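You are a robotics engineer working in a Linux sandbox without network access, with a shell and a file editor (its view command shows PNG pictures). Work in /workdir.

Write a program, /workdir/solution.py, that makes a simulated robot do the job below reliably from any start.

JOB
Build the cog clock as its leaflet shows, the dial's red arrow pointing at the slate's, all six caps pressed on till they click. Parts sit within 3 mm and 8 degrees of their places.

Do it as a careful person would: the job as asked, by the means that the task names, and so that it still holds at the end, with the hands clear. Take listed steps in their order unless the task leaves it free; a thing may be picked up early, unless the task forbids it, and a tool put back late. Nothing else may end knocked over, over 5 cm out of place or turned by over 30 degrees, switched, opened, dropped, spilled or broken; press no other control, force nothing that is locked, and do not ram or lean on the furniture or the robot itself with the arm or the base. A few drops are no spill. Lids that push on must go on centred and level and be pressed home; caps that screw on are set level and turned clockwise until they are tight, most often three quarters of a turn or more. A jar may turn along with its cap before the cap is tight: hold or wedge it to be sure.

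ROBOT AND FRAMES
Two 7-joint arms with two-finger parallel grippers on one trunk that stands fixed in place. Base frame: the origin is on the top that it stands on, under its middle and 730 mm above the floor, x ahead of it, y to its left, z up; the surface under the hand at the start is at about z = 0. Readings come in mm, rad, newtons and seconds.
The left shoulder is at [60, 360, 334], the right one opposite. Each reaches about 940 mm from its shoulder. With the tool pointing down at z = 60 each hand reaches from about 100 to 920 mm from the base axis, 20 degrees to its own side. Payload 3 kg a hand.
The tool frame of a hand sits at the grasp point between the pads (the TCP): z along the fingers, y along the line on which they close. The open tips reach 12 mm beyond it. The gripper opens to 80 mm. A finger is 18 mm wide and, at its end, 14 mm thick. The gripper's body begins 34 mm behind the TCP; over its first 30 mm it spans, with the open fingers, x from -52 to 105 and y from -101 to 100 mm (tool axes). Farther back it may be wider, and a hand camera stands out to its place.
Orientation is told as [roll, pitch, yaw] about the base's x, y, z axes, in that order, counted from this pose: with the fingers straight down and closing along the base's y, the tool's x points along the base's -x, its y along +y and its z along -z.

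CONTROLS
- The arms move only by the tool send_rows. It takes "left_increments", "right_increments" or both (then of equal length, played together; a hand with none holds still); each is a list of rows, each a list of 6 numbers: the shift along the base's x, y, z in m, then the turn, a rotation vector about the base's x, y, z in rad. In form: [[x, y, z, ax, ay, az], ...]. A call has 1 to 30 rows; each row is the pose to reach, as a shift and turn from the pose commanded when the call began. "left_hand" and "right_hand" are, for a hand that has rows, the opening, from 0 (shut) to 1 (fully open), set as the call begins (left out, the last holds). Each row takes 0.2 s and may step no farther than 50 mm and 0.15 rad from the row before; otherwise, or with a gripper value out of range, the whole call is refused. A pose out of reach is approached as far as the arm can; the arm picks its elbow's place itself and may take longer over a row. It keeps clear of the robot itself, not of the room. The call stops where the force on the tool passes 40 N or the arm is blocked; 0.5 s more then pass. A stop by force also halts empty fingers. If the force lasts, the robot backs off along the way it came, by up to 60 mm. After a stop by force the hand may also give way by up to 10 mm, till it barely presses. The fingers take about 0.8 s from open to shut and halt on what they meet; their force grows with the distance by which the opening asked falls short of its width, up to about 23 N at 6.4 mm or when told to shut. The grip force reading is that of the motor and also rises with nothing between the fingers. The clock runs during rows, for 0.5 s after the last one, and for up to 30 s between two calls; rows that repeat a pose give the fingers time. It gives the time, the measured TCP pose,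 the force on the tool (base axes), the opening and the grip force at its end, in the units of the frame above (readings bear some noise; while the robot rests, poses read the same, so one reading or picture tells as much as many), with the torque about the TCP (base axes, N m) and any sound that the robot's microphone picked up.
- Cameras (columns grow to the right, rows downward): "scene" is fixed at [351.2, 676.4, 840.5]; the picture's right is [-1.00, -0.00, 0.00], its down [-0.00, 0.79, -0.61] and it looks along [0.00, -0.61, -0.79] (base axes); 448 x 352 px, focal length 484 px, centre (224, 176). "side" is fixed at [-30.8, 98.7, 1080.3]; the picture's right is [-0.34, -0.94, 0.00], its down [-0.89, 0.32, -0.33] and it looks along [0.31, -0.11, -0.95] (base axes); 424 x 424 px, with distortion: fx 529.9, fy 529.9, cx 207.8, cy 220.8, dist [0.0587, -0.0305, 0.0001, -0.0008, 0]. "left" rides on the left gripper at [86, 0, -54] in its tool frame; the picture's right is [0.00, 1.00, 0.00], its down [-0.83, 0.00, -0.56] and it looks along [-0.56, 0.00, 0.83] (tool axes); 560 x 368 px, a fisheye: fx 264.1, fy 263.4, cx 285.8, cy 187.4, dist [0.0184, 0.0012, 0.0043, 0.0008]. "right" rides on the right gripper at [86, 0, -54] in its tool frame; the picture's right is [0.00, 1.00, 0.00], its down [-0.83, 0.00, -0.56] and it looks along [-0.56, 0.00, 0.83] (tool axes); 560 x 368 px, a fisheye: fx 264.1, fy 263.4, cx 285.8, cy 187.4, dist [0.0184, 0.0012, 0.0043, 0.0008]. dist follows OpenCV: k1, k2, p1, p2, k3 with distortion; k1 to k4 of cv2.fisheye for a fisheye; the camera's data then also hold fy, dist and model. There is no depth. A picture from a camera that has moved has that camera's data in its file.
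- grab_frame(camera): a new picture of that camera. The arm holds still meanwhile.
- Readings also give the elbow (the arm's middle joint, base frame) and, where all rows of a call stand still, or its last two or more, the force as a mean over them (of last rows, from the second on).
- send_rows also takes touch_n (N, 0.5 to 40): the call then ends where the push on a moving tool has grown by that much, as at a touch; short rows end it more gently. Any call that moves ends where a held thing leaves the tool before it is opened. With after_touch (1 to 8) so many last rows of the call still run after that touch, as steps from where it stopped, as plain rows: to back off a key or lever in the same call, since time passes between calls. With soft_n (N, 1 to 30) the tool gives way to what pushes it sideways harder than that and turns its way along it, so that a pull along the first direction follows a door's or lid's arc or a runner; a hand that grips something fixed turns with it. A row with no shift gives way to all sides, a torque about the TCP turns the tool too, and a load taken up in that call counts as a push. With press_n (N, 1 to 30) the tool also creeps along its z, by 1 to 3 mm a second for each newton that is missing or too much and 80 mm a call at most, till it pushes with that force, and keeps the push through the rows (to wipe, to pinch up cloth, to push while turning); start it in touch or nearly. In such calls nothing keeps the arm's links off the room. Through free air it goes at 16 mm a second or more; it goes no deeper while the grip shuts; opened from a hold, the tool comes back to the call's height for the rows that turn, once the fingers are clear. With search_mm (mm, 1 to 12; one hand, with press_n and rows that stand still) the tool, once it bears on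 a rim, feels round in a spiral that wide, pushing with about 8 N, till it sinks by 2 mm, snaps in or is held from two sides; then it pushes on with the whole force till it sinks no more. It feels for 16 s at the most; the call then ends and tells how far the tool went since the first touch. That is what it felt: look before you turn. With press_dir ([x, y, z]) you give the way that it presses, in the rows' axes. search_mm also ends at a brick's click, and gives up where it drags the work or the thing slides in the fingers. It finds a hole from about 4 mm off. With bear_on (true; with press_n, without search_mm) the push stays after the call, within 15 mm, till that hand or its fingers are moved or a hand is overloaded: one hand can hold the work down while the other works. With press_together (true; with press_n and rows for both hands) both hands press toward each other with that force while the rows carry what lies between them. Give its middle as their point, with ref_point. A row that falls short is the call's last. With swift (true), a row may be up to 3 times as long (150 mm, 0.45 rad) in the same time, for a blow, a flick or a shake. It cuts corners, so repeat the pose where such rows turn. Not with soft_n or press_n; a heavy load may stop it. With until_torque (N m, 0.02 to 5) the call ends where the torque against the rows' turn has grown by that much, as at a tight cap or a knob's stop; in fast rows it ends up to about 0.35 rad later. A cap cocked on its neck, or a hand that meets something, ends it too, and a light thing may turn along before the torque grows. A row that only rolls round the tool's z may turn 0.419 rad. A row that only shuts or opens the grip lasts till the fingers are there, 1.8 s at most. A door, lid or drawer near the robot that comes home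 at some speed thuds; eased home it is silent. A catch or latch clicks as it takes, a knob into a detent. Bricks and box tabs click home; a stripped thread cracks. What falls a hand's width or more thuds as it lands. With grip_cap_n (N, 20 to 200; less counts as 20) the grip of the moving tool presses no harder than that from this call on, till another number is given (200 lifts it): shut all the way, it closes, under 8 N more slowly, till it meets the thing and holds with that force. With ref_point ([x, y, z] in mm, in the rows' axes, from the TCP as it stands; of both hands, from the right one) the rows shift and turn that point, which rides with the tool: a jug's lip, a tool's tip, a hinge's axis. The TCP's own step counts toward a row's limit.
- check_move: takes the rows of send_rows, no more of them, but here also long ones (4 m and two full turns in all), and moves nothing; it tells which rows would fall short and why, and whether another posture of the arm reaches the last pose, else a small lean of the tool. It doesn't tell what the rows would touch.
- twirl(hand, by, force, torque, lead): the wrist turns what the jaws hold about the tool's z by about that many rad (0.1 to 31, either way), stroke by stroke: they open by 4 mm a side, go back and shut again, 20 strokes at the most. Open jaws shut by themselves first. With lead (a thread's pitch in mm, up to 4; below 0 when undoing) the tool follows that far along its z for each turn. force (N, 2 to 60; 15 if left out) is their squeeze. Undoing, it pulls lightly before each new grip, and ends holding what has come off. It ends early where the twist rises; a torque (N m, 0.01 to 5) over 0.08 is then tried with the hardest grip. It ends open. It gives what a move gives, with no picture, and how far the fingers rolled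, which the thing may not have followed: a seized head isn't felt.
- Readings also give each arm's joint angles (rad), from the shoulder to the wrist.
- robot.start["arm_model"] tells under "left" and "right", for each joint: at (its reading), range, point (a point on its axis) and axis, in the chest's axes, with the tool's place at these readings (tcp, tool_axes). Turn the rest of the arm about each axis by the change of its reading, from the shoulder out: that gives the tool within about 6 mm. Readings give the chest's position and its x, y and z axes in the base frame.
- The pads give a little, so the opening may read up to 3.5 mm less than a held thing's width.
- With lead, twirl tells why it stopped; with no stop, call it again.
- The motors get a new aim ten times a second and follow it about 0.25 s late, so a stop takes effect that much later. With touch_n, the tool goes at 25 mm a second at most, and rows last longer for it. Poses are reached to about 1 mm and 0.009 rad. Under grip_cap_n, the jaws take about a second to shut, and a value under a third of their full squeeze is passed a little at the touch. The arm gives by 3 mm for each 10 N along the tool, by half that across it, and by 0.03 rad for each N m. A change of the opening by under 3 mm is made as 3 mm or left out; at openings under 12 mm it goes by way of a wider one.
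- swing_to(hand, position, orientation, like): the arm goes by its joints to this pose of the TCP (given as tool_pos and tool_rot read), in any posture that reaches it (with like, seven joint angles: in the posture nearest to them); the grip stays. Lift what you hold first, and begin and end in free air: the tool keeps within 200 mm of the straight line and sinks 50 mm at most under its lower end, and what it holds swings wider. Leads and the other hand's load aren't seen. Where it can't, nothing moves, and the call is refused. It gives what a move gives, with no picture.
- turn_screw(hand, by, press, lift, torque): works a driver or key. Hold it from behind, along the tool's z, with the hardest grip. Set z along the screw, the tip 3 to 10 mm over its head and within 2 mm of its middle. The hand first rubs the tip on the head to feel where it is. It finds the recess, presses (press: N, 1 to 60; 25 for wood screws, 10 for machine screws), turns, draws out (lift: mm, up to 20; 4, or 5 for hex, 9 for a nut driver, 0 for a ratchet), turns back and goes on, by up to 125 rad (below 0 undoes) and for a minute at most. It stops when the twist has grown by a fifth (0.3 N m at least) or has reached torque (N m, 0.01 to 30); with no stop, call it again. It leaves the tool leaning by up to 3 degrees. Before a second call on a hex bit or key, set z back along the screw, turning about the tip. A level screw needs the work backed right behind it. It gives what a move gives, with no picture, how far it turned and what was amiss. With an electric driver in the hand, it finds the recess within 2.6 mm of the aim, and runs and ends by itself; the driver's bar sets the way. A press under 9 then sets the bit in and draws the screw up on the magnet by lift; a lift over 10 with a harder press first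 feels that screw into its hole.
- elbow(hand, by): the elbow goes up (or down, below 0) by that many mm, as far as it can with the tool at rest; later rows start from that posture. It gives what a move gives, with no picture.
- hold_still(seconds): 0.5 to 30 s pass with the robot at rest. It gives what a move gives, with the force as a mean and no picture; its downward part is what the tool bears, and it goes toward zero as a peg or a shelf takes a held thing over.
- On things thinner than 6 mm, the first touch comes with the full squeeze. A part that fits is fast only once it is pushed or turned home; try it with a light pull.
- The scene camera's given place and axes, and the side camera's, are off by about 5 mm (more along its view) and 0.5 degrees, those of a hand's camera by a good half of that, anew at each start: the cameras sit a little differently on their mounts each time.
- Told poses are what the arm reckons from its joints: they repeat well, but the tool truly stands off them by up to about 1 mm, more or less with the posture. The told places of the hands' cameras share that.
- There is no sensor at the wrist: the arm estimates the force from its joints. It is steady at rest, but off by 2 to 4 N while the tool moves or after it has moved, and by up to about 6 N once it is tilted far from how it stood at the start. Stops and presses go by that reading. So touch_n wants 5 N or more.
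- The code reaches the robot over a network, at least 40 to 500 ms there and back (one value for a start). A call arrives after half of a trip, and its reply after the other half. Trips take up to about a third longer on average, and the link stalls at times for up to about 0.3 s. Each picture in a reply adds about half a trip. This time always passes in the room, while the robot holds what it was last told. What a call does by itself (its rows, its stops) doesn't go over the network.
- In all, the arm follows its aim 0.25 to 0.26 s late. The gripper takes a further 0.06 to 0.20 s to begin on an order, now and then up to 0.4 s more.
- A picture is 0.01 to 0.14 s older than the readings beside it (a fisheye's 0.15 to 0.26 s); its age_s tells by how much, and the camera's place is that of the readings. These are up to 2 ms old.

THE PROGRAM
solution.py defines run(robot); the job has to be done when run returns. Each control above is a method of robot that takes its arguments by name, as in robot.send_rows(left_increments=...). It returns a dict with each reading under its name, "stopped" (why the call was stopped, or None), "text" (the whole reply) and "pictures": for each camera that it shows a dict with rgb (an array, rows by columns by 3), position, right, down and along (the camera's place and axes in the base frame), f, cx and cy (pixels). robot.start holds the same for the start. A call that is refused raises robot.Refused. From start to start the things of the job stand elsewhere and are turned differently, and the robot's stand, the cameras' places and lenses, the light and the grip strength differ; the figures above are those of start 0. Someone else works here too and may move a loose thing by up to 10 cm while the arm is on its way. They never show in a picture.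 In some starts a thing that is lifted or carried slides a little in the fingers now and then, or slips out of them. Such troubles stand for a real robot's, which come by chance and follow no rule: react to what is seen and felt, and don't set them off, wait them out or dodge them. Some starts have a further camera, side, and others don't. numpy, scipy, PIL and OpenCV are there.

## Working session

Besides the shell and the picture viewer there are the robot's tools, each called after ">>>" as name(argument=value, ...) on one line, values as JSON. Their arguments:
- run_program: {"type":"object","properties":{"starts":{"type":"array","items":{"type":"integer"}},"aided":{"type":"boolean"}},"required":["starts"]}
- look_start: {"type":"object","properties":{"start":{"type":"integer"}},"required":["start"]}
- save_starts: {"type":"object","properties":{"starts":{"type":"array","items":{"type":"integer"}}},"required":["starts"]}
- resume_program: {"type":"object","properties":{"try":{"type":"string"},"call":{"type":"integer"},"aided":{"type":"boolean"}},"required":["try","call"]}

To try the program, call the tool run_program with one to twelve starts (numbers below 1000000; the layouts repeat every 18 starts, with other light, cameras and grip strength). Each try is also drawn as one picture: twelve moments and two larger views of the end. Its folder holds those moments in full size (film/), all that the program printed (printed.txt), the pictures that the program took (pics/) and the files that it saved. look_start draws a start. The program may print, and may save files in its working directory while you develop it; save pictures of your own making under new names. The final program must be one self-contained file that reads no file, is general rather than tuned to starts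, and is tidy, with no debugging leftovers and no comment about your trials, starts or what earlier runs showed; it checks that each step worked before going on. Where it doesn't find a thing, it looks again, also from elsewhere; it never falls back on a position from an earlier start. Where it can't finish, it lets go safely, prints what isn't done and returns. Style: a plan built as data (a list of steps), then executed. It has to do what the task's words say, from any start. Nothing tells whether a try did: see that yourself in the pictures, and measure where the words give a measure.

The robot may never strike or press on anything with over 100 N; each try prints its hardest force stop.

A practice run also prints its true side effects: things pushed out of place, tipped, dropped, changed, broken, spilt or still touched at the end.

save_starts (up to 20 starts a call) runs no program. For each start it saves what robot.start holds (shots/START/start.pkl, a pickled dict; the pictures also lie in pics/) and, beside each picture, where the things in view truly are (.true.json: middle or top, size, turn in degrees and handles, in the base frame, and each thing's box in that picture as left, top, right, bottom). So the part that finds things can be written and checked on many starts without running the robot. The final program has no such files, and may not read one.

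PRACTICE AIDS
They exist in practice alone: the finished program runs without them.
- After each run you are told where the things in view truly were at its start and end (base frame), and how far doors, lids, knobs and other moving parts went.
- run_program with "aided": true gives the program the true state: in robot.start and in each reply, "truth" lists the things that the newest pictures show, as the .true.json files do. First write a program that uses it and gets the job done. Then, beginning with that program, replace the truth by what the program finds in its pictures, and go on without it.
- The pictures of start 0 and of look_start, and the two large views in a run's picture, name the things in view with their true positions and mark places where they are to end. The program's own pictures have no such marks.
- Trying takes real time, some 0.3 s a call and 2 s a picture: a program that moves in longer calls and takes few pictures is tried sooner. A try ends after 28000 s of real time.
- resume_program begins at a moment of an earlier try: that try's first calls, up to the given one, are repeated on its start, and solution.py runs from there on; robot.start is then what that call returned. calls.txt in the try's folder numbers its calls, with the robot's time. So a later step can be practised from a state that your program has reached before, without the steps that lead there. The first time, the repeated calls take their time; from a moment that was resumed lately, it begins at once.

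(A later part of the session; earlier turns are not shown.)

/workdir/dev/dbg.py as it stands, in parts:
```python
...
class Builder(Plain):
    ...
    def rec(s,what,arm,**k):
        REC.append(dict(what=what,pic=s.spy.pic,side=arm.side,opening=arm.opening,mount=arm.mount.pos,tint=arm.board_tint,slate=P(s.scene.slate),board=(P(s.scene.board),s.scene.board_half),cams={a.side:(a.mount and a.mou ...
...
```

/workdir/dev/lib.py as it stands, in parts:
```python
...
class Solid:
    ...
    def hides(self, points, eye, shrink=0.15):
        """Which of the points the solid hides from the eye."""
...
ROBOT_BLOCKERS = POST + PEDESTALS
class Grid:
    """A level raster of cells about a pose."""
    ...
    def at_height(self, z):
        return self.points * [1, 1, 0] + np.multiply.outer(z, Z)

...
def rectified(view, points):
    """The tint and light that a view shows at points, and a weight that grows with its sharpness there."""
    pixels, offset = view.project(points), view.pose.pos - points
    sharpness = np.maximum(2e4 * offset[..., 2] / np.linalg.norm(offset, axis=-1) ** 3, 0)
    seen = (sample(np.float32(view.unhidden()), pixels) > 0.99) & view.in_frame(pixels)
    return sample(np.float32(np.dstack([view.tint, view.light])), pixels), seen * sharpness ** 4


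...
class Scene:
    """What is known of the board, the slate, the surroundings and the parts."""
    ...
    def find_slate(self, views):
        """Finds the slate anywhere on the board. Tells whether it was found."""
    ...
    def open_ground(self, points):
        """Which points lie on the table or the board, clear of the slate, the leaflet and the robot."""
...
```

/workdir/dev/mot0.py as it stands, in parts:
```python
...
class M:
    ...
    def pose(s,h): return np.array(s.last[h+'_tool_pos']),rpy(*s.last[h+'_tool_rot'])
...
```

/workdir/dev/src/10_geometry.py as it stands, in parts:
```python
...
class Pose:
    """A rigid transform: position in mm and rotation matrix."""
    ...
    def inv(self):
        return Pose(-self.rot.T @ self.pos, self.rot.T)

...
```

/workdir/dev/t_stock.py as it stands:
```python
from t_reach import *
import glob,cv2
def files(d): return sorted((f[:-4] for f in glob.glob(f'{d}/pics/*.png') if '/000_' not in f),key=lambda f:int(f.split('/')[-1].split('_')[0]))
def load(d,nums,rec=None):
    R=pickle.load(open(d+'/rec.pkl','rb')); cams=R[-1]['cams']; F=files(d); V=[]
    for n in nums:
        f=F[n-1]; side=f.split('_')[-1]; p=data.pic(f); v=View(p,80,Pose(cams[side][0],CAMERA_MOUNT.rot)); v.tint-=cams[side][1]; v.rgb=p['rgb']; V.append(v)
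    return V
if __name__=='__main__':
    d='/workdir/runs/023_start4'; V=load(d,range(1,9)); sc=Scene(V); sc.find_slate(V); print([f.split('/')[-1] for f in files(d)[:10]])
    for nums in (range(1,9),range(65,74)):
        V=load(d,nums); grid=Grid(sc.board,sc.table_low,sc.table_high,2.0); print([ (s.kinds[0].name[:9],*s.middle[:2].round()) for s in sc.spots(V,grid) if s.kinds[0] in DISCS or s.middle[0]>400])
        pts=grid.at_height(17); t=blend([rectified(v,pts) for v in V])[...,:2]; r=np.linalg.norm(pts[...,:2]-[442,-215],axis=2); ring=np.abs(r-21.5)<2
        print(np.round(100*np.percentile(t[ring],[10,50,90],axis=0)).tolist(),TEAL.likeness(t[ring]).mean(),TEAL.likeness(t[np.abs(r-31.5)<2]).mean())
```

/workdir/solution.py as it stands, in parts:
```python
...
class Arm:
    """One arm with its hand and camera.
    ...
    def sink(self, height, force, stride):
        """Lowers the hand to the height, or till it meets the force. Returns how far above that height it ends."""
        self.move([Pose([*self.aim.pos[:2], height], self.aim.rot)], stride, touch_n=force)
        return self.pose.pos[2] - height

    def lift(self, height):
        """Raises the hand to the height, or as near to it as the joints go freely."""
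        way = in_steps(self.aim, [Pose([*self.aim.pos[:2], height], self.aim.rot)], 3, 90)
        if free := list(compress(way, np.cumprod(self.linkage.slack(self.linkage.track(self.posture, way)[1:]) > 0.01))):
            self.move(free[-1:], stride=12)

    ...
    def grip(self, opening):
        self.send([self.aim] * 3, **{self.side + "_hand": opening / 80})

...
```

View /workdir/view/a.png

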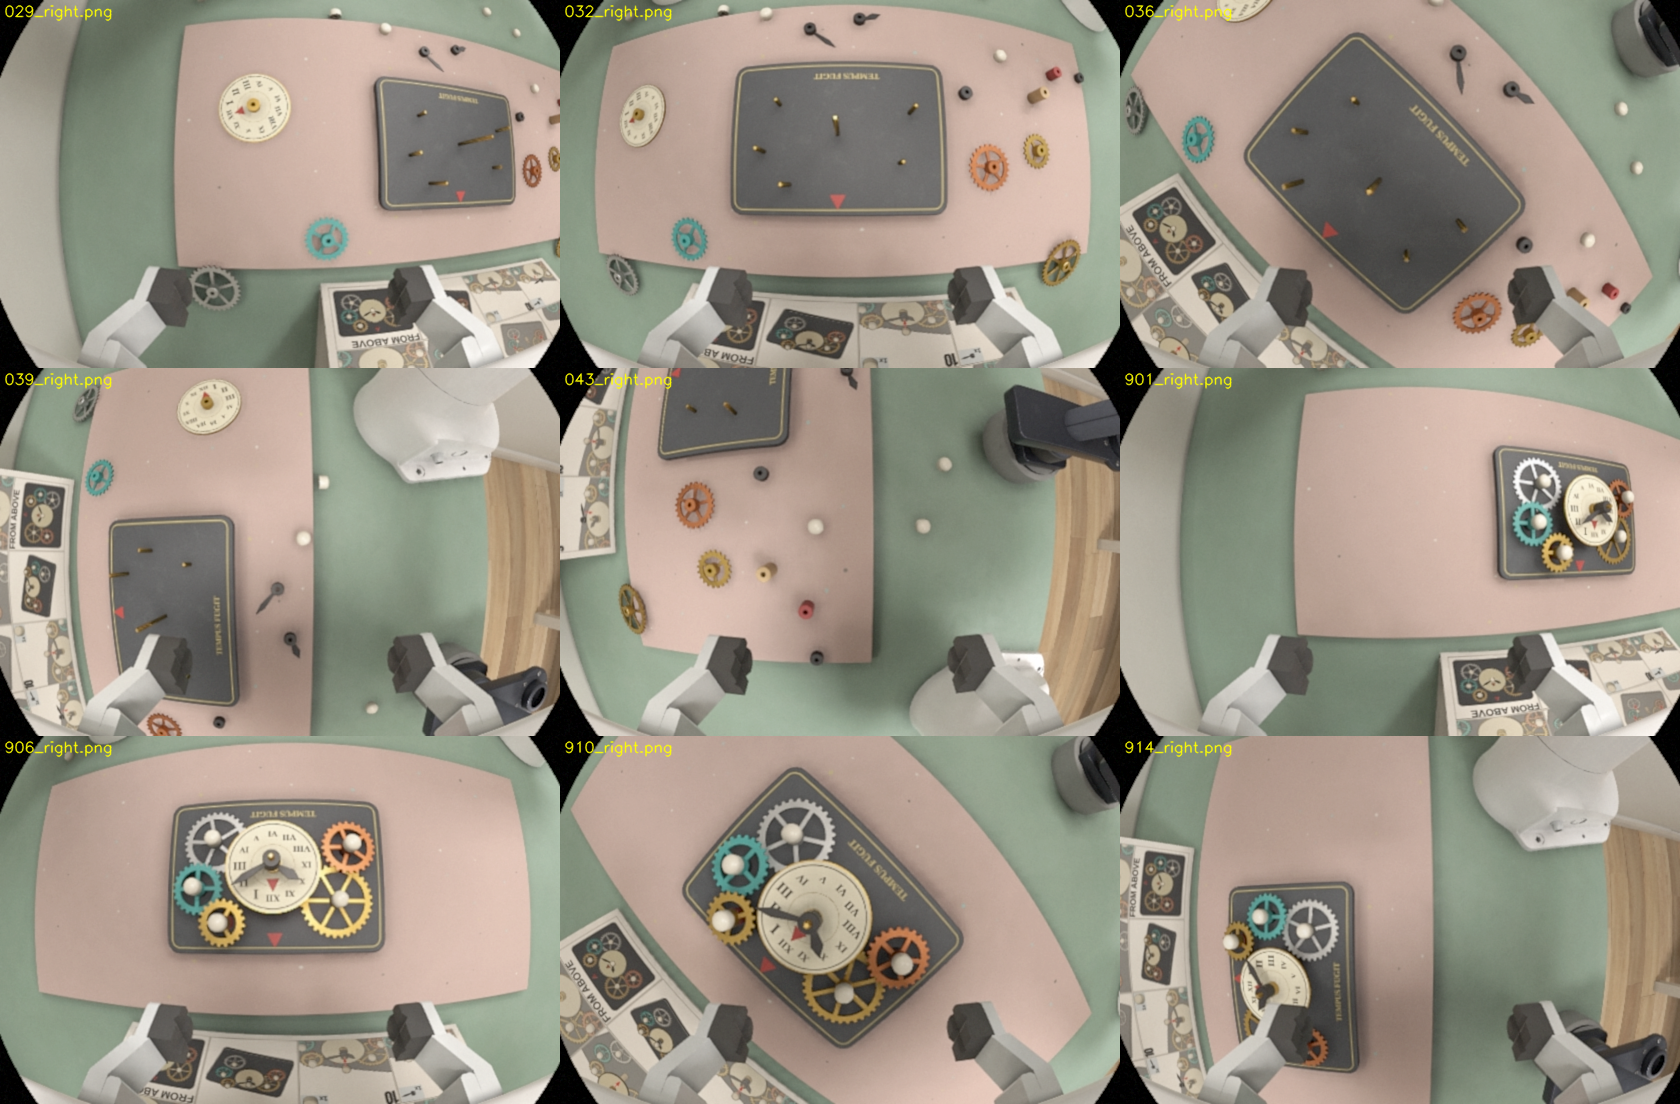

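```bash
cd /workdir/dev; cat > t_cover.py <<'E'
from t_stock import *
ims=[]
for d in ['038_start180','038_start199','038_start218','038_start238','038_start257','038_start276','038_start298','038_start318','038_start337','038_start356','038_start375','038_start394']:
    d='/workdir/runs/'+d; V=load(d,range(1,10)); sc=Scene(V); sc.find_slate(V)
    lo,hi=sc.board@np.array([*sc.table_low,0]),sc.board@np.array([*sc.table_high,0])
    print(d[-3:],lo[:2].round(),hi[:2].round(),round(sc.board.yaw,1),sc.board.pos[:2].round(),sc.board_half.round(),flush=True)
    grid=Grid(Pose(),(-120,-800),(800,800),4.0); pts=grid.at_height(5)
    W=[]
    for v in V:
        w=rectified(v,pts)[1]**0.25
        hid=np.zeros(pts.shape[:2],bool)
        for s,f in ROBOT_BLOCKERS: hid|=s.hides(f.inv@pts.reshape(-1,3),f.inv@v.pose.pos).reshape(hid.shape)
        W.append(w*~hid)
    best=np.max(W,axis=0); free=sc.open_ground(pts)
    im=cv2.applyColorMap(np.uint8(np.clip(best/0.15,0,1)*255),cv2.COLORMAP_JET); im[best==0]=(255,0,255); im[~free]=60
    ims.append(im[::-1,::-1])
cv2.imwrite('/workdir/view/a.png',np.vstack([np.hstack(ims[i:i+3]) for i in range(0,12,3)]))
E
timeout 500 python t_cover.py; cat src/60_room.py | head -120
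```

```text
180 [ -69. -592.] [684. 587.] -0.0 [355.  -0.] [165. 370.]
199 [ -68. -591.] [677. 592.] 0.1 [355.   2.] [165. 370.]
218 [ -67. -697.] [676. 490.] 0.2 [ 355. -101.] [165. 371.]
238 [ -71. -593.] [679. 589.] 0.2 [355.   1.] [165. 370.]
257 [ -81. -584.] [692. 589.] -0.9 [346. -38.] [165. 371.]
276 [ -69. -691.] [689. 490.] -0.1 [ 356. -100.] [165. 371.]
298 [ -73. -594.] [681. 588.] -0.0 [354.  -2.] [165. 370.]
318 [ -68. -694.] [693. 489.] 0.1 [ 355. -101.] [165. 370.]
337 [ -73. -693.] [729. 488.] -0.1 [ 354. -101.] [165. 370.]
356 [ -67. -643.] [679. 540.] 0.1 [356. -50.] [165. 370.]
375 [ -66. -595.] [671. 590.] 0.2 [356.  -1.] [165. 371.]
394 [ -70. -592.] [682. 590.] 0.0 [356.  -0.] [165. 370.]
# ---------------------------------------------------------------- keeping clear

ALOFT = 160.0
OPENING = 27
SLACK = 0.02
GATES = {side: Pose([410, 200 * sign, 230], TOOL_DOWN) for side, sign in SIDES.items()}
PARKED = {side: Pose([340, 390 * sign, 430], TOOL_DOWN) for side, sign in SIDES.items()}


def hand_boxes(opening, berth=0.0):
    """The fingers and the body of the hand, the body widened by the berth."""
    return np.array(finger_boxes(opening) + [(low - berth * (X + Y), high + berth * (X + Y)) for low, high in BODY_BOXES])


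def boxes_gaps(boxes, points):
    """How far each point lies outside all of the boxes."""
    beyond = np.maximum(boxes[:, 0] - points[:, None], points[:, None] - boxes[:, 1])
    return (np.linalg.norm(np.maximum(beyond, 0), axis=-1) + np.minimum(beyond.max(axis=-1), 0)).min(axis=1)


def box_points(boxes, spacing):
    """Points along the edges of boxes."""
    points = []
    for low, high in boxes:
        lattice = np.array(list(product(*(np.linspace(a, b, int((b - a) / spacing) + 2) for a, b in zip(low, high)))))
        points.append(lattice[((lattice == low) | (lattice == high)).sum(axis=1) >= 2])
    return np.vstack(points)


@cache
def hand_points(opening):
    return box_points(hand_boxes(opening), 45)


def placed(poses, points):
    """The points as each of the poses carries them."""
    return np.einsum("nij,kj->nki", [pose.rot for pose in poses], points) + np.array([pose.pos for pose in poses])[:, None]


def solids_gap(solids, points):
    return np.min([solid.distance(pose.inv @ points) for solid, pose in solids], axis=0)


def outline_points(pose, half):
    corners = np.c_[half * [[1, 1], [-1, 1], [-1, -1], [1, -1]], [0] * 4]
    sides = zip(corners, np.roll(corners, 1, axis=0))
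    return pose @ np.vstack([np.linspace(a, b, int(np.linalg.norm(b - a) / 6)) for a, b in sides])


class Room:
    """What a hand has to keep clear of: the ground, walls and leaflet, and things as points with margins."""

    def __init__(self, scene, aim=None, ignored=None):
        self.ground = scene.ground
        face = np.array([-np.sin(np.radians(LEAFLET_LEAN)), 0, np.cos(np.radians(LEAFLET_LEAN))])
        low, high = scene.leaflet_span
        leaflet = Solid([face, Z, -Y, Y], [6 * face, LEAFLET_TOP * Z, (low - 10) * Y, (high + 10) * Y])
        walls = [Solid([Y], [scene.table_low[1] * Y]), Solid([-X], [scene.table_high[0] * X])]
        self.solids = [(leaflet, scene.leaflet)] + [(wall, scene.board) for wall in walls]
        pins = np.vstack([np.linspace([x, y, 0], [x, y, height], height // 4) for x, y, height in PINS.values()])
        clouds = [(outline_points(scene.board, scene.board_half + 1), 0), (outline_points(scene.slate, SLATE_HALF + 1), 0),
                  (scene.slate @ (pins - 2.5 * Z), 2.5), *((part.hull, 0) for part in scene.built),
                  *((thing.hull, 0 if thing is aim else 1.5) for thing in scene.loose if thing is not ignored)]
        self.points = np.vstack([points for points, _ in clouds])
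        self.margins = np.concatenate([[margin] * len(points) for points, margin in clouds])

    def floor_gaps(self, poses, points):
        """For each pose: how far the points that it carries stay above the ground."""
        points = placed(poses, points)
        return (points[..., 2] - self.ground(points, 1.5)).min(axis=1)

    def wall_gaps(self, poses, balls):
        """For each pose: how far the hand and the arm's balls stay from the walls and the leaflet; fingers may come nearer."""
        hand = (solids_gap(self.solids, placed(poses, hand_points(80))) + 12 * (hand_points(80)[:, 2] > -30)).min(axis=1)
        return np.minimum(hand, (solids_gap(self.solids, balls) - Linkage.RADII).min(axis=1))

    def arm_gap(self, arm, pose):
        """How far the arm stays from the board and the things, with its hand at the pose."""
        balls = arm.linkage.balls(arm.linkage.solve([pose])[0])[0]
        return np.min(np.minimum(cdist(balls, self.points).min(axis=1), balls[:, 2] - BOARD_TOP) - Linkage.RADII)

    def thing_gap(self, pose, boxes, frame=Pose(), limit=25.0):
        """How far boxes, given in a frame on the tool, stay from the things."""
        points = (pose @ frame).inv @ self.points
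        near = np.all((points > boxes[:, 0].min(axis=0) - limit) & (points < boxes[:, 1].max(axis=0) + limit), axis=1)
        return (boxes_gaps(boxes, points[near]) - self.margins[near]).min(initial=limit)

    def gap(self, poses, opening, load=None):
        """How far the hand, and the load in it, stay from the ground and the things in all of these poses."""
        boxes = hand_boxes(opening, 4)
        gaps = [self.floor_gaps(poses, hand_points(opening)).min()] + [self.thing_gap(pose, boxes) for pose in poses]
        if load:
            box = np.array([[load.kind.hull.min(axis=0), load.kind.hull.max(axis=0)]])
            gaps += [self.floor_gaps(poses, load.hull[::5]).min()] + [self.thing_gap(pose, box, load.pose) for pose in poses]
        return min(gaps)

    def clear_way(self, poses, opening, margin, _arm=None):
        """The poses if the hand keeps the margin in all of them, else None."""
        return poses if all(self.gap([pose], opening) > margin for pose in reversed(poses)) else None

    def can_slide(self, part, shift):
        """Whether a small part can slide so far and come no nearer to a thing or an edge."""
        gaps = cdist(np.linspace(part.middle, part.middle + shift, 21)[:, :2], self.points[:, :2]).min(axis=1)
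        return gaps.min() >= min(gaps[0] - 0.5, part.kind.hub + 6)

    def space_at(self, point):
        """A measure of how well a hand gets at a part there: by its distance from things and edges, and from what is tall."""
        near = np.linalg.norm((self.points - point)[:, :2], axis=1).min()
        return min(near, 28) + 0.2 * min(solids_gap(ROBOT_BLOCKERS + self.solids, point), 150)

    def passable(self, arm, way):
        """Whether the hand and its load keep well clear of the ground and the things on this way."""
        return self.gap([way[0], *in_steps(way[0], way, 12, 6)], round(arm.opening), arm.load) > 8


def body_gaps(arm, poses, postures):
    """For each pose: how much room the hand and the arm have to spare from the post, the pedestals and the other shoulder.

    Round each pedestal the robot keeps a berth of its own for the hand. The post is drawn too large, so a lack counts less there.
    """
```

View /workdir/view/a.png

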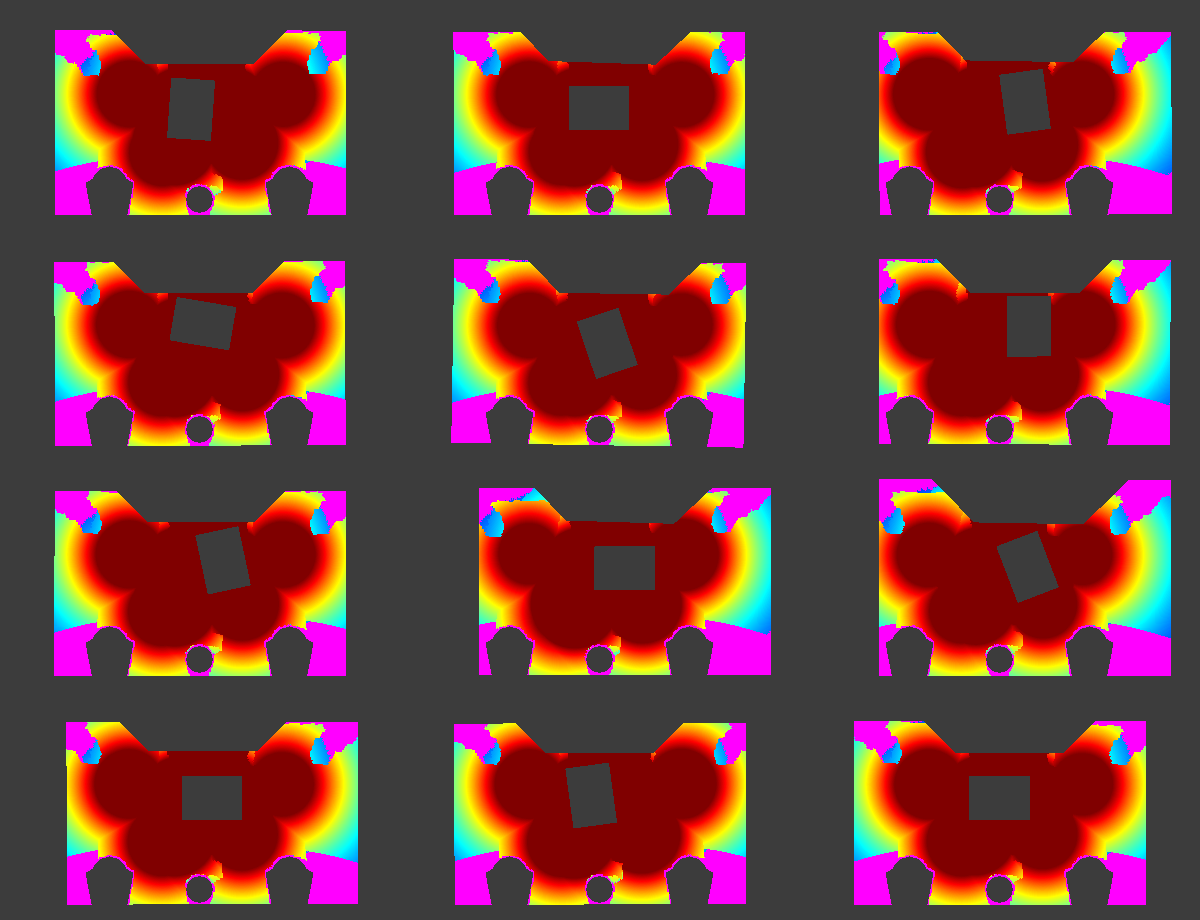

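```bash
cd /workdir; grep -n -A22 "STEP .* cap upper left" runs/038_start375/log.txt | cut -c1-200; cat dev/src/80_builder.py
```

```text
101:STEP 510 cap upper left t 729 cpu 47
102- examine 525 p65 [254.2, 246.3, 17.0] 10 -> ('cap', [254.3, 244.0, 18.0], 'tilt 0') 2s
103- take 537 cap 96 ('left', 14.8, 'hub', [-0.1, -0.0, 11.6], 'tilt', 25, 'yaw', -31, 'j', [0.1, 0.0, 2.9]) p66 sh0.68 d[-0.8, 0.2] 1s
104-  load 542 p67 firm sh0.71 net39 d[1.3, 0.0, -0.1] r[0.0, 0.0] tilt 0 | -1
105-  slate sh0.85 d[0.1, 0.5, 1.0] yaw -172.5 tilt 0.1
106-  entry 544 True nudge,brink (0, 0) [0.1, 0.1] at [0.1, 0.1] depth 5.2 left
107-  # 545 send_rows {'touch_n': 8} [448.8, 9.2, 53.5] F [-0.2, 2.8, 2.3] w 14.8 touch 
108-  seated 547 1.5 
109-  slate sh0.87 d[0.0, -0.4, 0.7] yaw -172.5 tilt 0.1
110-  confirm 548 p68 sh0.87 d[-0.0, -0.1, 2.2] dyaw 0.0 tilt 0
111-  slate sh0.84 d[0.2, -0.2, 0.5] yaw -172.4 tilt 0.2
112-  confirm 556 p69 sh0.68 d[0.1, -0.3, 1.4] dyaw 0.0 tilt 0
113-  # 561 send_rows {'touch_n': 20} [444.6, 10.7, 61.7] F [-0.3, -0.9, 3.8] w 0.0 touch ['heard: snap']
114-STEP 563 cap left t 803 cpu 51
115- examine 582 p71 [205.8, -270.5, 17.0] 10 -> ('cap', [206.1, -271.1, 18.0], 'tilt 0') 2s
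116- take 601 cap 96 ('left', 14.8, 'hub', [0.1, -0.0, 11.4], 'tilt', 25, 'yaw', 45, 'j', [0.7, 0.1, 1.9]) p72 sh0.76 d[-0.4, 0.7] 1s
117-  load 605 p73 firm sh0.68 net35 d[-0.6, 0.0, -0.1] r[0.0, -0.0] tilt 0 | -3
118-  slate sh0.92 d[-0.4, 0.1, 0.8] yaw -172.5 tilt 0.2
119-  entry 609 True nudge,brink (0, 0) [-0.3, -0.2] at [-0.5, 0.7] depth 3.4 left
120-  seated 612 1.3 
121-  slate sh0.93 d[-0.1, 0.4, 1.0] yaw -172.5 tilt 0.2
122-  confirm 613 p74 sh0.78 d[0.2, -0.3, 1.6] dyaw 0.0 tilt 0
123-  # 618 send_rows {'touch_n': 20} [448.4, 66.1, 71.7] F [-0.3, 1.2, 5.4] w 0.0 touch ['heard: snap']
# ---------------------------------------------------------------- building

HOVER = 8.0

# Shifts along the tool's x and y for finding a pin. From one picture its distance is less sure than its direction.
NUDGES = [(0, 0), (-1, 0), (1, 0), (0, 0), (0, 1), (0, -1), (-2, 0), (2, 0), (-3, 0), (3, 0)]


@dataclass(frozen=True)
class Step:
    """A part, the pin that it goes on, and its turn from the slate's arrow, anticlockwise in degrees."""
    part: str
    pin: str
    yaw: float = 0.0

    @property
    def kind(self):
        return KINDS[self.part]


class Builder(Handler):
    """Puts parts on their pins."""

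    def place_of(self, step):
        """The step's part at its place, in the slate's frame."""
        x, y, _ = PINS[step.pin]
        below = sum(part.kind.height for part in self.scene.seated if np.hypot(*(part.pose.pos[:2] - (x, y))) < 1)
        return Part(step.kind, Pose([x, y, below], turn(Z, step.yaw)))

    def depth_of(self, step):
        """How far the step's part goes down its pin."""
        return PINS[step.pin][2] - self.place_of(step).pose.pos[2]

    def seatings(self, step, load):
        """The tool's ways down the pin with this load, one for each turn at which the part looks the same."""
        place = self.scene.slate @ self.place_of(step).pose
        ends = [place @ Pose(rot=turn(Z, yaw)) @ load.pose.inv for yaw in np.arange(0, 360, step.kind.period or 15)]
        return [[end.shifted(Z * (self.depth_of(step) + HOVER)), end] for end in ends]

    def can_seat(self, arm, room, step, load):
        ways = self.seatings(step, load)
        costs = strain(arm, room, [way[-1] for way in ways])
        return any(cost < 25 and room.clear_way(way, OPENING, 1.5) for cost, way in zip(costs, ways))

    def grasps_to_seat(self, part, step):
        """Options of taking the part so that it can go straight onto its pin."""
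        def plan(choices, arm):
            ways = (room.clear_way(way_in(pose), OPENING, 1) for _, pose in choices)
            return next((way for way in ways if way and self.can_seat(arm, room, step, part.carried(way[-1].inv))), None)

        room = Room(self.scene, part)
        if part.pose.tilt < (30 if part.kind in DISCS else 6):
            for spin, pitch, _ in approaches(part, (0, 12, -12, 25), aligned=True):
                if choices := sorted(holds(room, part, spin, pitch, sideways=False), key=lambda choice: choice[0]):
                    yield choices[0][0] + 0.6 * abs(pitch), choices[0][1], partial(plan, choices)

    def check_load(self, arm, view, knocked):
        """Sees how the load sits in the fingers: as it was gripped, or slid, or tipped."""
        kind, tool = arm.load.kind, view.tool
        pose, (x, y, z) = tool @ arm.load.pose, tool.rot.T
        spin = [3 * pose.axis] if kind.period else []
        firm = part_fit(kind, pose, [view], freedom([2 * x, 0.5 * y, 0.4 * z], [0.5 * y, *spin]), play=0)
        firm.refine(5, 4, 3, 2, 2).judge()
        tips = (-14, 0, 14) if firm.share < (0.5 if knocked else 0.28) else (0,)
        guesses = [pose.turned(turn(y, degrees), tool.pos + 8 * z).shifted(-sunk * Z) for degrees in tips for sunk in (0, 3)]
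        ways = freedom([3 * x, 0.5 * y, 3 * z], [(0.5 + 0.7 * max(tips)) * y, *spin])
        slid = best_fit([part_fit(kind, guess, [view], ways, play=0, doubt=0.06) for guess in guesses], 6, 5, 4, 3, 2, 2)
        fit = slid if slid.net > firm.net + 12 else firm
        self.debug_load(arm, view, firm, slid, fit)
        if fit.share > 0.2:
            arm.load = Part(kind, tool.inv @ fit.pose)

    def check_slate(self, view, part):
        """The slate's pose as this view has it, with the part in front. Its place on the board is brought up to date."""
        scene = self.scene
        blockers = [(solid, other.pose) for other in [*scene.built, part] for solid in other.kind.shape.solids]
        guesses = [Fit(SLATE, scene.slate.turned(turn(Z, yaw)), [view], FLAT, blockers).seek(8) for yaw in (-2, 0, 2)]
        ways = freedom([3 * X, 3 * Y, Z], [0.4 * X, 0.4 * Y, Z])
        fit = Fit(SLATE, best_fit(guesses, 6, 4, 3).pose, [view], ways, blockers).refine(4, 3, 2, 2).judge()
        self.debug_slate(view, fit)
        if fit.share < 0.3:
            scene.stale = True
            raise Trouble("the slate is no longer where it was")
        scene.slate = Pose([*fit.pose.pos[:2], SLATE_TOP], turn(Z, fit.pose.yaw))
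        return fit.pose

    def take_aim(self, arm, step, knocked):
        """Lines the load up over its pin by eye. Returns the tool's pose at the foot of the pin."""
        for _ in range(3):
            view = arm.look()
            self.check_load(arm, view, knocked)
            sight = self.check_slate(view, arm.load.carried(view.tool)) @ PINS[step.pin] - view.pose.pos
            top = self.scene.slate @ PINS[step.pin]
            error = view.pose.pos + sight * (top - view.pose.pos)[2] / sight[2] - top
            nearest = min(self.seatings(step, arm.load), key=lambda way: arm.aim.gap(way[0])[1])
            above, end = (pose.shifted(error) for pose in nearest)
            if self.room().gap([end], OPENING) < -0.5:
                raise Trouble(f"the {step.part} has slid too far in the fingers")
            if arm.aim.near(above, 5, 4):
                break
            arm.follow([above])
        return end

    def seat(self, arm, step):
        """Threads the load onto its pin, lowers it and lets go. Returns how far above its place it was let go."""
        room = self.room()
        options = [(cost, way[-1], partial(room.clear_way, way, OPENING, margin))
                   for margin, cost in ((1.5, 0), (0, 30)) for way in self.seatings(step, arm.load)]
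        if not self.go_to_best(options, [arm])[0]:
            raise Trouble(f"the {step.part} can't be brought to its pin as it is held")
        for misses, nudge in enumerate(NUDGES):
            end = self.take_aim(arm, step, knocked=misses > 0)
            brink = end.pos[2] + self.depth_of(step)
            arm.settle(Pose([*(end @ [*nudge, 0])[:2], brink + 3], end.rot))
            self.debug_brink(arm, end, nudge)
            entered = any(depth - arm.sink(brink - depth, 10, 0.6) > 3.3 for depth in (4.5, 6.5))
            self.debug_entry(arm, end, brink, entered)
            if entered:
                break
            arm.load = arm.load.carried(Pose(max(0, arm.pose.pos[2] - brink) * -Z @ arm.pose.rot))
            arm.lift(max(brink, arm.pose.pos[2]) + HOVER)
        else:
            raise Trouble(f"the {step.part} does not go onto its pin")
        for _ in range(2):
            if arm.pose.pos[2] > end.pos[2] + 5:
                arm.sink(end.pos[2] + 3, 12, 3)
        short = arm.sink(end.pos[2] - 1, 8, 0.6) - 1
        arm.let_go(OPENING)
        arm.lift(brink + HOVER + 10)
        return short

    def press_home(self, cap):
        """Presses on a cap with the shut fingers, harder each time, till it clicks."""
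        room, options = Room(self.scene, cap), []
        for yaw, pitch in product(range(0, 360, 15), (0, 10)):
            pose = looking(cap.pose @ (cap.kind.height * Z), tool_rot(yaw, pitch), (0, 0, 12))
            options.append((pitch, pose, partial(room.clear_way, [pose.shifted(25 * Z), pose.shifted(4 * Z)], OPENING, 1)))
        arm, way = self.go_to_best(options, [self.busy])
        if arm:
            arm.grip(0)
            arm.follow(way)
            for force in (20, 28, 35):
                if CLICK not in arm.sounds:
                    arm.sink(way[-1].pos[2] - 18, force, 0.8)
            arm.lift(way[0].pos[2])
            arm.grip(OPENING)

    def inspect(self, part, view, raised):
        """How well the view shows the part on its pin, and by how many mm too high and degrees turned it sits."""
        scene, kind = self.scene, replace(part.kind, colour=replace(part.kind.colour, margin=0.3))
        place = scene.slate.inv @ part.pose
        seen = self.check_slate(view, part) @ place
        ways = freedom([0.4 * X, 0.4 * Y, 3 * Z], [8 * Z] if kind.period else [])
        guesses = [[seen.turned(turn(Z, yaw)).shifted(height * Z) for height in np.arange(0, max(raised, 0) + 2, 4)]
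                   for yaw in np.arange(0, kind.period or 1, 12)]
        straight, *turned = ([part_fit(kind, pose, [view], ways, scene.blockers(), play=0) for pose in row] for row in guesses)
        fit = best_fit(straight, 6, 4, 3, 2, 2)
        for guess in best((guess.judge(2.5) for guess in chain(*turned)), 3):
            if guess.refine(6, 4, 3, 2, 2).judge().net > fit.net + 15:
                fit = guess
        self.debug_confirm(kind, view, seen, fit)
        return fit.share, (fit.pose.pos - seen.pos)[2], wrap(fit.pose.yaw - seen.yaw, kind.period or 360)

    def confirm(self, arm, step, raised):
        """Sees that the part sits at its place, and that a cap has clicked."""
        scene, place, is_cap = self.scene, self.place_of(step), step.kind.family == "cap"
        scene.loose.append(part := place.carried(scene.slate))
        if not (is_cap and CLICK in arm.sounds):
            view = arm.look()
            share, high, turned = self.inspect(part, view, raised)
            if share < 0.35 or high > 2 or abs(turned) > 5:
                share, high, turned = max((share, high, turned), self.inspect(part, self.close_look(part.middle, [view]), raised))
            if share < 0.24:
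                scene.loose.remove(part)
                scene.expect(part, spread=35)
                raise Trouble(f"the {step.part} is not on its pin")
            part.pose = (scene.slate @ place.pose).turned(turn(Z, turned)).shifted(max(high, 0) * Z)
            if not is_cap and (high > 2 or abs(turned) > 5):
                raise Trouble(f"the {step.part} does not sit right")
        for _ in range(2):
            if is_cap and not self.clicked():
                self.press_home(part)
        if is_cap and not self.clicked():
            raise Stuck(f"the cap on the {step.pin} pin does not click")
        scene.loose.remove(part)
        scene.seated.append(place)

    def clicked(self):
        return any(CLICK in arm.sounds for arm in self.arms)

    def clear_hand(self):
        """Lifts the busy hand, and puts down what it holds."""
        if arm := self.busy:
            arm.lift(arm.aim.pos[2] + 20)
            if arm.load:
                self.put_aside(arm)

    def attempt(self, step):
        """Seats the step's part, or first puts it where it can be taken for that. Tells whether it is seated."""
        part = self.find(step.kind)
        if part.overturned and 2 * part.kind.reach > 80:
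            raise Stuck(f"the {step.part} lies on its face, and is too wide for the fingers")
        if arm := self.take(part, self.grasps_to_seat(part, step)):
            for other in self.arms:
                other.sounds = ""
            self.confirm(arm, step, self.seat(arm, step))
            return True
        if not (self.shift(part) or step.kind in SMALL and self.push(part)):
            self.make_room(part)
        return False

    def carry_out(self, step):
        troubled = False
        for _ in range(14):
            try:
                if troubled:
                    self.clear_hand()
                troubled = False
                if self.attempt(step):
                    return
            except Trouble as trouble:
                print(f"{step.part}: {trouble}"); log("  TROUBLE", trouble)
                troubled = True
                if isinstance(trouble, Slip):
                    self.scene.expect(trouble.part, spread=40)
        raise Stuck(f"the {step.part} could not be put on the {step.pin} pin")

    def lay_down(self):
        """Lowers a load that found no free place till it rests on what is below, and lets go of it."""
        if (arm := self.busy) and arm.load:
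            height = arm.aim.pos[2]
            arm.sink(0, 7, 2.5)
            arm.let_go(OPENING)
            arm.lift(height)

    def retire(self):
        """Leaves the hands empty and clear of the work."""
        for action in (self.clear_hand, self.lay_down, self.park):
            try:
                action()
            except Trouble as trouble:
                print(f"While leaving: {trouble}.")
```

```bash
cd /workdir; cat dev/src/40_linkage.py | sed -n 75,200p; cat dev/src/90_plan.py
```

```text
def in_steps(start, poses, shift, degrees):
    """The way from the start through the poses, in steps no longer than given."""
    steps = []
    for before, pose in zip([start, *poses], poses):
        count = int(max(np.divide(before.gap(pose), (shift, degrees))) + 0.999)
        steps += [before.toward(pose, (i + 1) / count) for i in range(count)]
    return steps


class Arm:
    """One arm with its hand and camera.

    The aim is the pose last commanded, the load is in the tool's frame, and the retreat is the way out of a tight place.
    """

    def __init__(self, robot, side):
        self.robot, self.side, start = robot, side, robot.start
        self.linkage = Linkage(start["arm_model"][side], Pose(start["chest position"], np.transpose(start["chest axes"])))
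        self.load, self.retreat, self.sounds = None, [], ""
        self.mount, self.board_tint = None, np.zeros(2, np.float32)
        self.note(start)

    def note(self, reply):
        lean = Rotation.from_euler("xyz", reply[self.side + "_tool_rot"]).as_matrix()
        self.aim = self.pose = Pose(reply[self.side + "_tool_pos"], lean @ TOOL_DOWN)
        self.posture, self.opening = np.array(reply[self.side + "_joint angles"]), reply[self.side + "_gripper_width"]
        self.sounds += reply.get("text", "").partition("heard")[2].partition("\n")[0]
        if self.load and self.opening < SHUT:
            part, self.load = self.load.carried(self.pose), None
            raise Slip(part)

    def rows(self, poses):
        rows, before = [], np.zeros(3)
        for pose in poses:
            spin = rotvec(pose.rot @ self.aim.rot.T)
            before = min(spin, spin - 2 * np.pi * unit(spin), key=lambda choice: np.linalg.norm(choice - before))
            rows.append(np.r_[(pose.pos - self.aim.pos) / 1000, before].tolist())
        return {self.side + "_increments": rows}

    def reaches(self, poses):
        """The robot's own word on whether the arm can pass through the poses."""
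        picks = np.unique(np.linspace(0, len(poses) - 1, 30).round().astype(int))
        try:
            return "fall short" not in self.robot.check_move(**self.rows([poses[i] for i in picks]))["text"]
        except self.robot.Refused:
            return False

    def send(self, poses, **options):
        """Sends one call of rows. Tells whether the hand got to the last pose."""
        try:
            reply = self.robot.send_rows(**self.rows(poses), **options)
        except self.robot.Refused as refusal:
            raise Trouble(f"a move of the {self.side} arm was refused: {refusal}") from None
        self.note(reply)
        if not reply["stopped"] and self.pose.near(poses[-1], 2.5, 1.5):
            self.aim = poses[-1].toward(self.pose, 0.5)
        return not reply["stopped"] and self.pose.near(poses[-1], 6, 3)

    def move(self, poses, stride=40.0, **options):
        """Moves through the poses. Tells whether the way was free."""
        for _ in range(20):
            steps = in_steps(self.aim, poses, stride, 7.5) + poses[-1:]
            if not self.send(steps[:30], **options):
                return False
            if not (poses := steps[30:]):
                return True
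        return False

    def follow(self, *ways):
        for way in ways:
            if not all(self.aim.near(pose, 1, 0.5) for pose in way) and not self.move(way):
                raise Trouble(f"the {self.side} arm was stopped on its way")

    def settle(self, pose):
        """Goes to the pose, and makes up for what the joints fall short by."""
        self.move([pose], stride=10)
        for _ in range(2):
            if np.linalg.norm((self.pose.pos - pose.pos)[:2]) > 0.25:
                self.aim = self.pose
                self.send([pose] * 2)

    def sink(self, height, force, stride):
        """Lowers the hand to the height, or till it meets the force. Returns how far above that height it ends."""
        self.move([Pose([*self.aim.pos[:2], height], self.aim.rot)], stride, touch_n=force)
        return self.pose.pos[2] - height

    def lift(self, height):
        """Raises the hand to the height, or as near to it as the joints go freely."""
        way = in_steps(self.aim, [Pose([*self.aim.pos[:2], height], self.aim.rot)], 3, 90)
        if free := list(compress(way, np.cumprod(self.linkage.slack(self.linkage.track(self.posture, way)[1:]) > 0.01))):
            self.move(free[-1:], stride=12)

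    def swing_to(self, pose, like=None, tries=1):
        """Goes by the joints, through free air, to the pose: elbow up, or like a given posture. Tells whether the robot would.

        Its search for a way round its own body does not succeed every time.
        """
        lean = Rotation.from_matrix(pose.rot @ TOOL_DOWN).as_euler("xyz")
        like = self.linkage.solve([pose])[0][0] if like is None else like
        order = dict(hand=self.side, position=pose.pos.tolist(), orientation=lean.tolist(), like=like.tolist())
        for _ in range(tries):
            with suppress(self.robot.Refused):
                reply = self.robot.swing_to(**order)
                self.note(reply)
                if reply["stopped"]:
                    raise Trouble(f"the {self.side} arm was stopped on its way")
                return True
        return False

    def grip(self, opening):
        self.send([self.aim] * 3, **{self.side + "_hand": opening / 80})

    def let_go(self, opening):
        self.load = None
        self.grip(opening)

    def look(self):
        picture = self.robot.grab_frame(camera=self.side)["pictures"][self.side]
        self.mount = self.mount or find_mount(picture, self.opening)
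        view = View(picture, self.opening, self.mount)
        view.tint -= self.board_tint
        return view


# ---------------------------------------------------------------- the leaflet's steps

PLAN = [
    Step("big steel wheel", "lower right"),
    Step("big brass wheel", "upper left"),
    Step("tall spacer", "centre"),
    Step("middle spacer", "upper right"),
    Step("short spacer", "left"),
    Step("short spacer", "right"),
    Step("teal wheel", "right"),
    Step("copper wheel", "left"),
    Step("small brass wheel", "upper right"),
    Step("cap", "lower right"),
    Step("cap", "upper left"),
    Step("cap", "left"),
    Step("cap", "right"),
    Step("cap", "upper right"),
    Step("dial", "centre"),
    Step("hour hand", "centre", 57.5),
    Step("minute hand", "centre", -60),
    Step("cap", "centre"),
]


def run(robot):
    builder, undone = Builder(robot), list(PLAN)
    try:
        builder.draw_back()
        while undone:
            builder.carry_out(undone[0])
            del undone[0]
    except (Stuck, Trouble) as reason:
        print(f"Stopping: {reason}.")
    builder.retire()
    for step in undone:
        print(f"Not done: the {step.part} on the {step.pin} pin.")
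    if not undone:
        print("The clock is built.")
```

```bash
cd /workdir; sed -n '545,565p' runs/038_start375/calls.txt | cut -c1-220; cat dev/brief.py | head -30; python - <<'E'
import pickle
R=pickle.load(open('/workdir/runs/038_start375/rec.pkl','rb'))
print(type(R),len(R)); print(R[-1].keys() if isinstance(R[-1],dict) else R[-1]); print(R[0].keys())
E
grep -n -E "^  #|snap" runs/038_start375/log.txt | cut -c1-160 | tail -32
```

```text
545 776.3 s send_rows
546 777.8 s send_rows
547 779.3 s send_rows
548 779.5 s grab_frame
549 780.2 s check_move
550 781.7 s send_rows
551 785.6 s swing_to
552 785.8 s check_move
553 787.2 s send_rows
554 788.4 s send_rows
555 790.2 s send_rows
556 790.4 s grab_frame
557 790.9 s check_move
558 792.2 s send_rows
559 794.2 s send_rows
560 795.5 s send_rows
561 799.9 s send_rows
562 801.4 s send_rows
563 803.1 s send_rows
564 803.6 s check_move
565 805.0 s send_rows
import sys,re
# brief.py run [from-call]: the log without the routine lines
for d in sys.argv[1].split(','):
    lo=int(sys.argv[2]) if len(sys.argv)>2 else 0; n=0; checks=0; print('==',d)
    for l in open(f'/workdir/runs/{d}/log.txt'):
        m=re.match(r'\s*(?:# |STEP |[a-z]+ |MOVED )(\d+)',l); n=int(m.group(1)) if m else n
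        if n<lo: continue
        w=l.split()
        if w[0]=='#' and w[2]=='check': checks+=1; continue
        if w[0]=='slate' and float(w[1][2:])>0.4: continue
        if w[0]=='load' and 'SLID' not in l and float(w[4][2:])>0.3: continue
        if w[0]=='entry' and w[2]=='True': continue
        if w[0]=='#' and 'touch' in l.split(' w ')[-1] : continue
        if w[0]=='#' and 'snap' in l: continue
        if w[0]=='seated' and abs(float(w[2]))<1.5: continue
        if w[0]=='confirm' and float(w[3][2:])>0.3: continue
        if not lo:
            if w[0]=='examine' and 'None' not in l and 'tilt 0' in l: continue
            if w[0]=='take' and 'None' not in l and w[-1]<'4s' and len(w[-1])<3 and not checks: continue
            if w[0]=='STEP': print(f"[{w[1]} {' '.join(w[2:-4])}]",end=' '); continue
        print((f'({checks} checks)' if checks else '')+re.sub(r"[',]",'',l.rstrip())[:170]); checks=0
<class 'list'> 100
dict_keys(['what', 'pic', 'side', 'opening', 'mount', 'tint', 'slate', 'board', 'cams', 'seated', 'load', 'step', 'truth'])
dict_keys(['what', 'pic', 'side', 'opening', 'mount', 'tint', 'slate', 'board', 'cams', 'seated', 'load', 'step', 'truth', 'kinds', 'middle', 'spread', 'found'])
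53:  # 287 send_rows {'touch_n': 7} [377.1, 463.4, 16.2] F [-1.1, 1.9, 3.0] w 14.8 touch 
96:  # 496 send_rows {'touch_n': 8} [305.8, 54.1, 53.9] F [-1.7, -1.9, 1.2] w 14.9 touch 
100:  # 508 send_rows {'touch_n': 20} [310.8, 55.3, 60.3] F [-1.4, -1.4, 0.6] w 0.0 touch ['heard: snap']
107:  # 545 send_rows {'touch_n': 8} [448.8, 9.2, 53.5] F [-0.2, 2.8, 2.3] w 14.8 touch 
113:  # 561 send_rows {'touch_n': 20} [444.6, 10.7, 61.7] F [-0.3, -0.9, 3.8] w 0.0 touch ['heard: snap']
123:  # 618 send_rows {'touch_n': 20} [448.4, 66.1, 71.7] F [-0.3, 1.2, 5.4] w 0.0 touch ['heard: snap']
129:  # 652 send_rows {'touch_n': 10} [302.4, -0.6, 67.5] F [-0.9, 2.1, 1.7] w 14.8 touch 
131:  # 654 send_rows {'touch_n': 8} [302.7, -0.5, 64.5] F [-3.2, 2.3, 1.8] w 14.8 touch 
135:  # 662 send_rows {'touch_n': 20} [301.0, 4.6, 70.5] F [-1.0, -0.2, 3.0] w 0.0 touch ['heard: snap']
149:  # 700 send_rows {'touch_n': 8} [337.0, -30.7, 74.3] F [-0.3, 0.7, 3.3] w 14.8 touch 
153:  # 708 send_rows {'touch_n': 20} [333.3, -27.0, 81.2] F [0.2, -1.1, 2.3] w 0.0 touch ['heard: snap']
159:  # 747 send_rows {'touch_n': 10} [375.2, 32.3, 106.3] F [-1.5, -0.1, -0.8] w 15.1 touch 
160:  # 748 send_rows {'touch_n': 10} [375.2, 32.4, 106.1] F [-0.5, 2.0, 1.1] w 15.1 touch 
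175:  # 839 send_rows {} [345.0, -131.0, 80.3] F [-1.1, 0.3, 1.3] w 0.0 the held thing left the tool 
200:  # 951 send_rows {'touch_n': 8} [375.5, 32.0, 99.4] F [-0.3, 0.8, 0.9] w 14.9 touch 
204:  # 959 send_rows {'touch_n': 20} [374.8, 31.6, 108.9] F [0.4, 0.6, 0.9] w 0.0 touch ['heard: snap']
```

View /workdir/runs/038_start375/film.png

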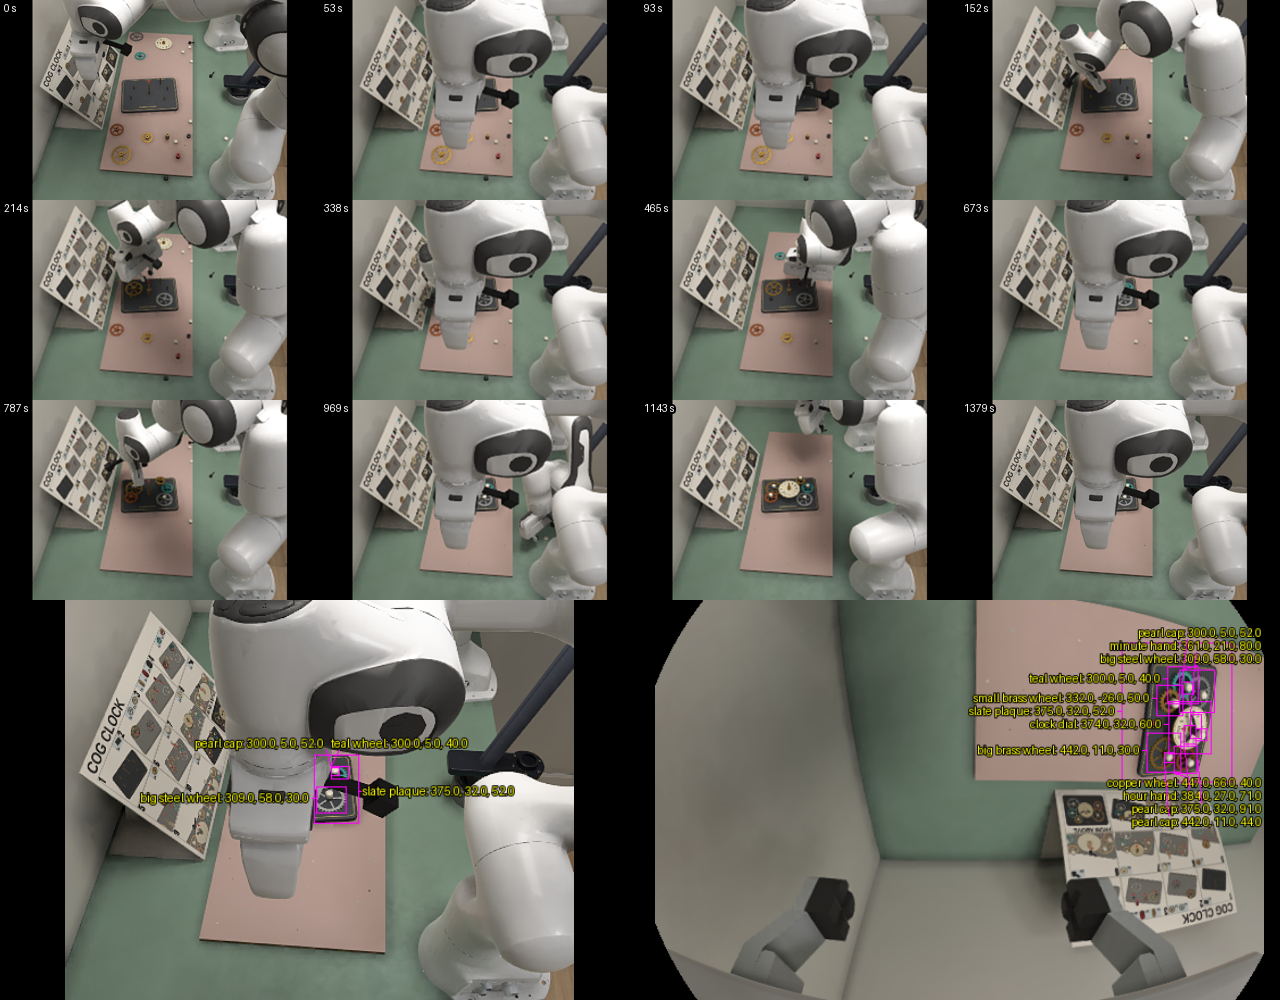

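```bash
cd /workdir; cat dev/build.py; ls dev/x_*; cat > dev/x_cap.py <<'E'


def run(robot):
    def caps(reply, tag):
        t = reply.get("truth") or []
        print(tag, [(x["name"][:9], x["centre"], x.get("tilt")) for x in t if "cap" in x["name"] or "big brass" in x["name"]])
    arm = Arm(robot, "left")
    print(arm.pose.pos, arm.opening)
    caps(robot.grab_frame(camera="left"), "before")
    arm.grip(0)
    for force in (8, 20, 28, 35):
        arm.sounds = ""
        arm.sink(50, force, 0.8)
        r = robot.hold_still(seconds=0.5)
        print(force, arm.pose.pos.round(1), r["left_contact_force"], arm.sounds)
        arm.lift(75)
        caps(robot.grab_frame(camera="left"), "after")
E
python dev/build.py dev/x_cap.py; tail -22 solution.py | head -5
```

```text
import glob,sys,re
def build(extra=None,out='/workdir/solution.py',strip=False):
    src='\n\n\n'.join(open(f).read().strip() for f in sorted(glob.glob('/workdir/dev/src/*.py')))
    if strip:
        src=re.sub(r'; log\(.*','',''.join(l for l in src.splitlines(True) if 'self.debug_' not in l))
    for e in extra or (): src+='\n\n\n'+open(e).read()
    open(out,'w').write(src.rstrip()+'\n')
if __name__=='__main__':
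    build(out='/workdir/dev/lib.py')
    if sys.argv[1:]==['final']: build(strip=True)
    elif sys.argv[1:]: build(sys.argv[1:])
dev/x_elbow.py
dev/x_flip.py
dev/x_glide.py
dev/x_near.py
dev/x_o2.py
dev/x_oracle.py
dev/x_shift.py
        print(f"Not done: the {step.part} on the {step.pin} pin.")
    if not undone:
        print("The clock is built.")
```

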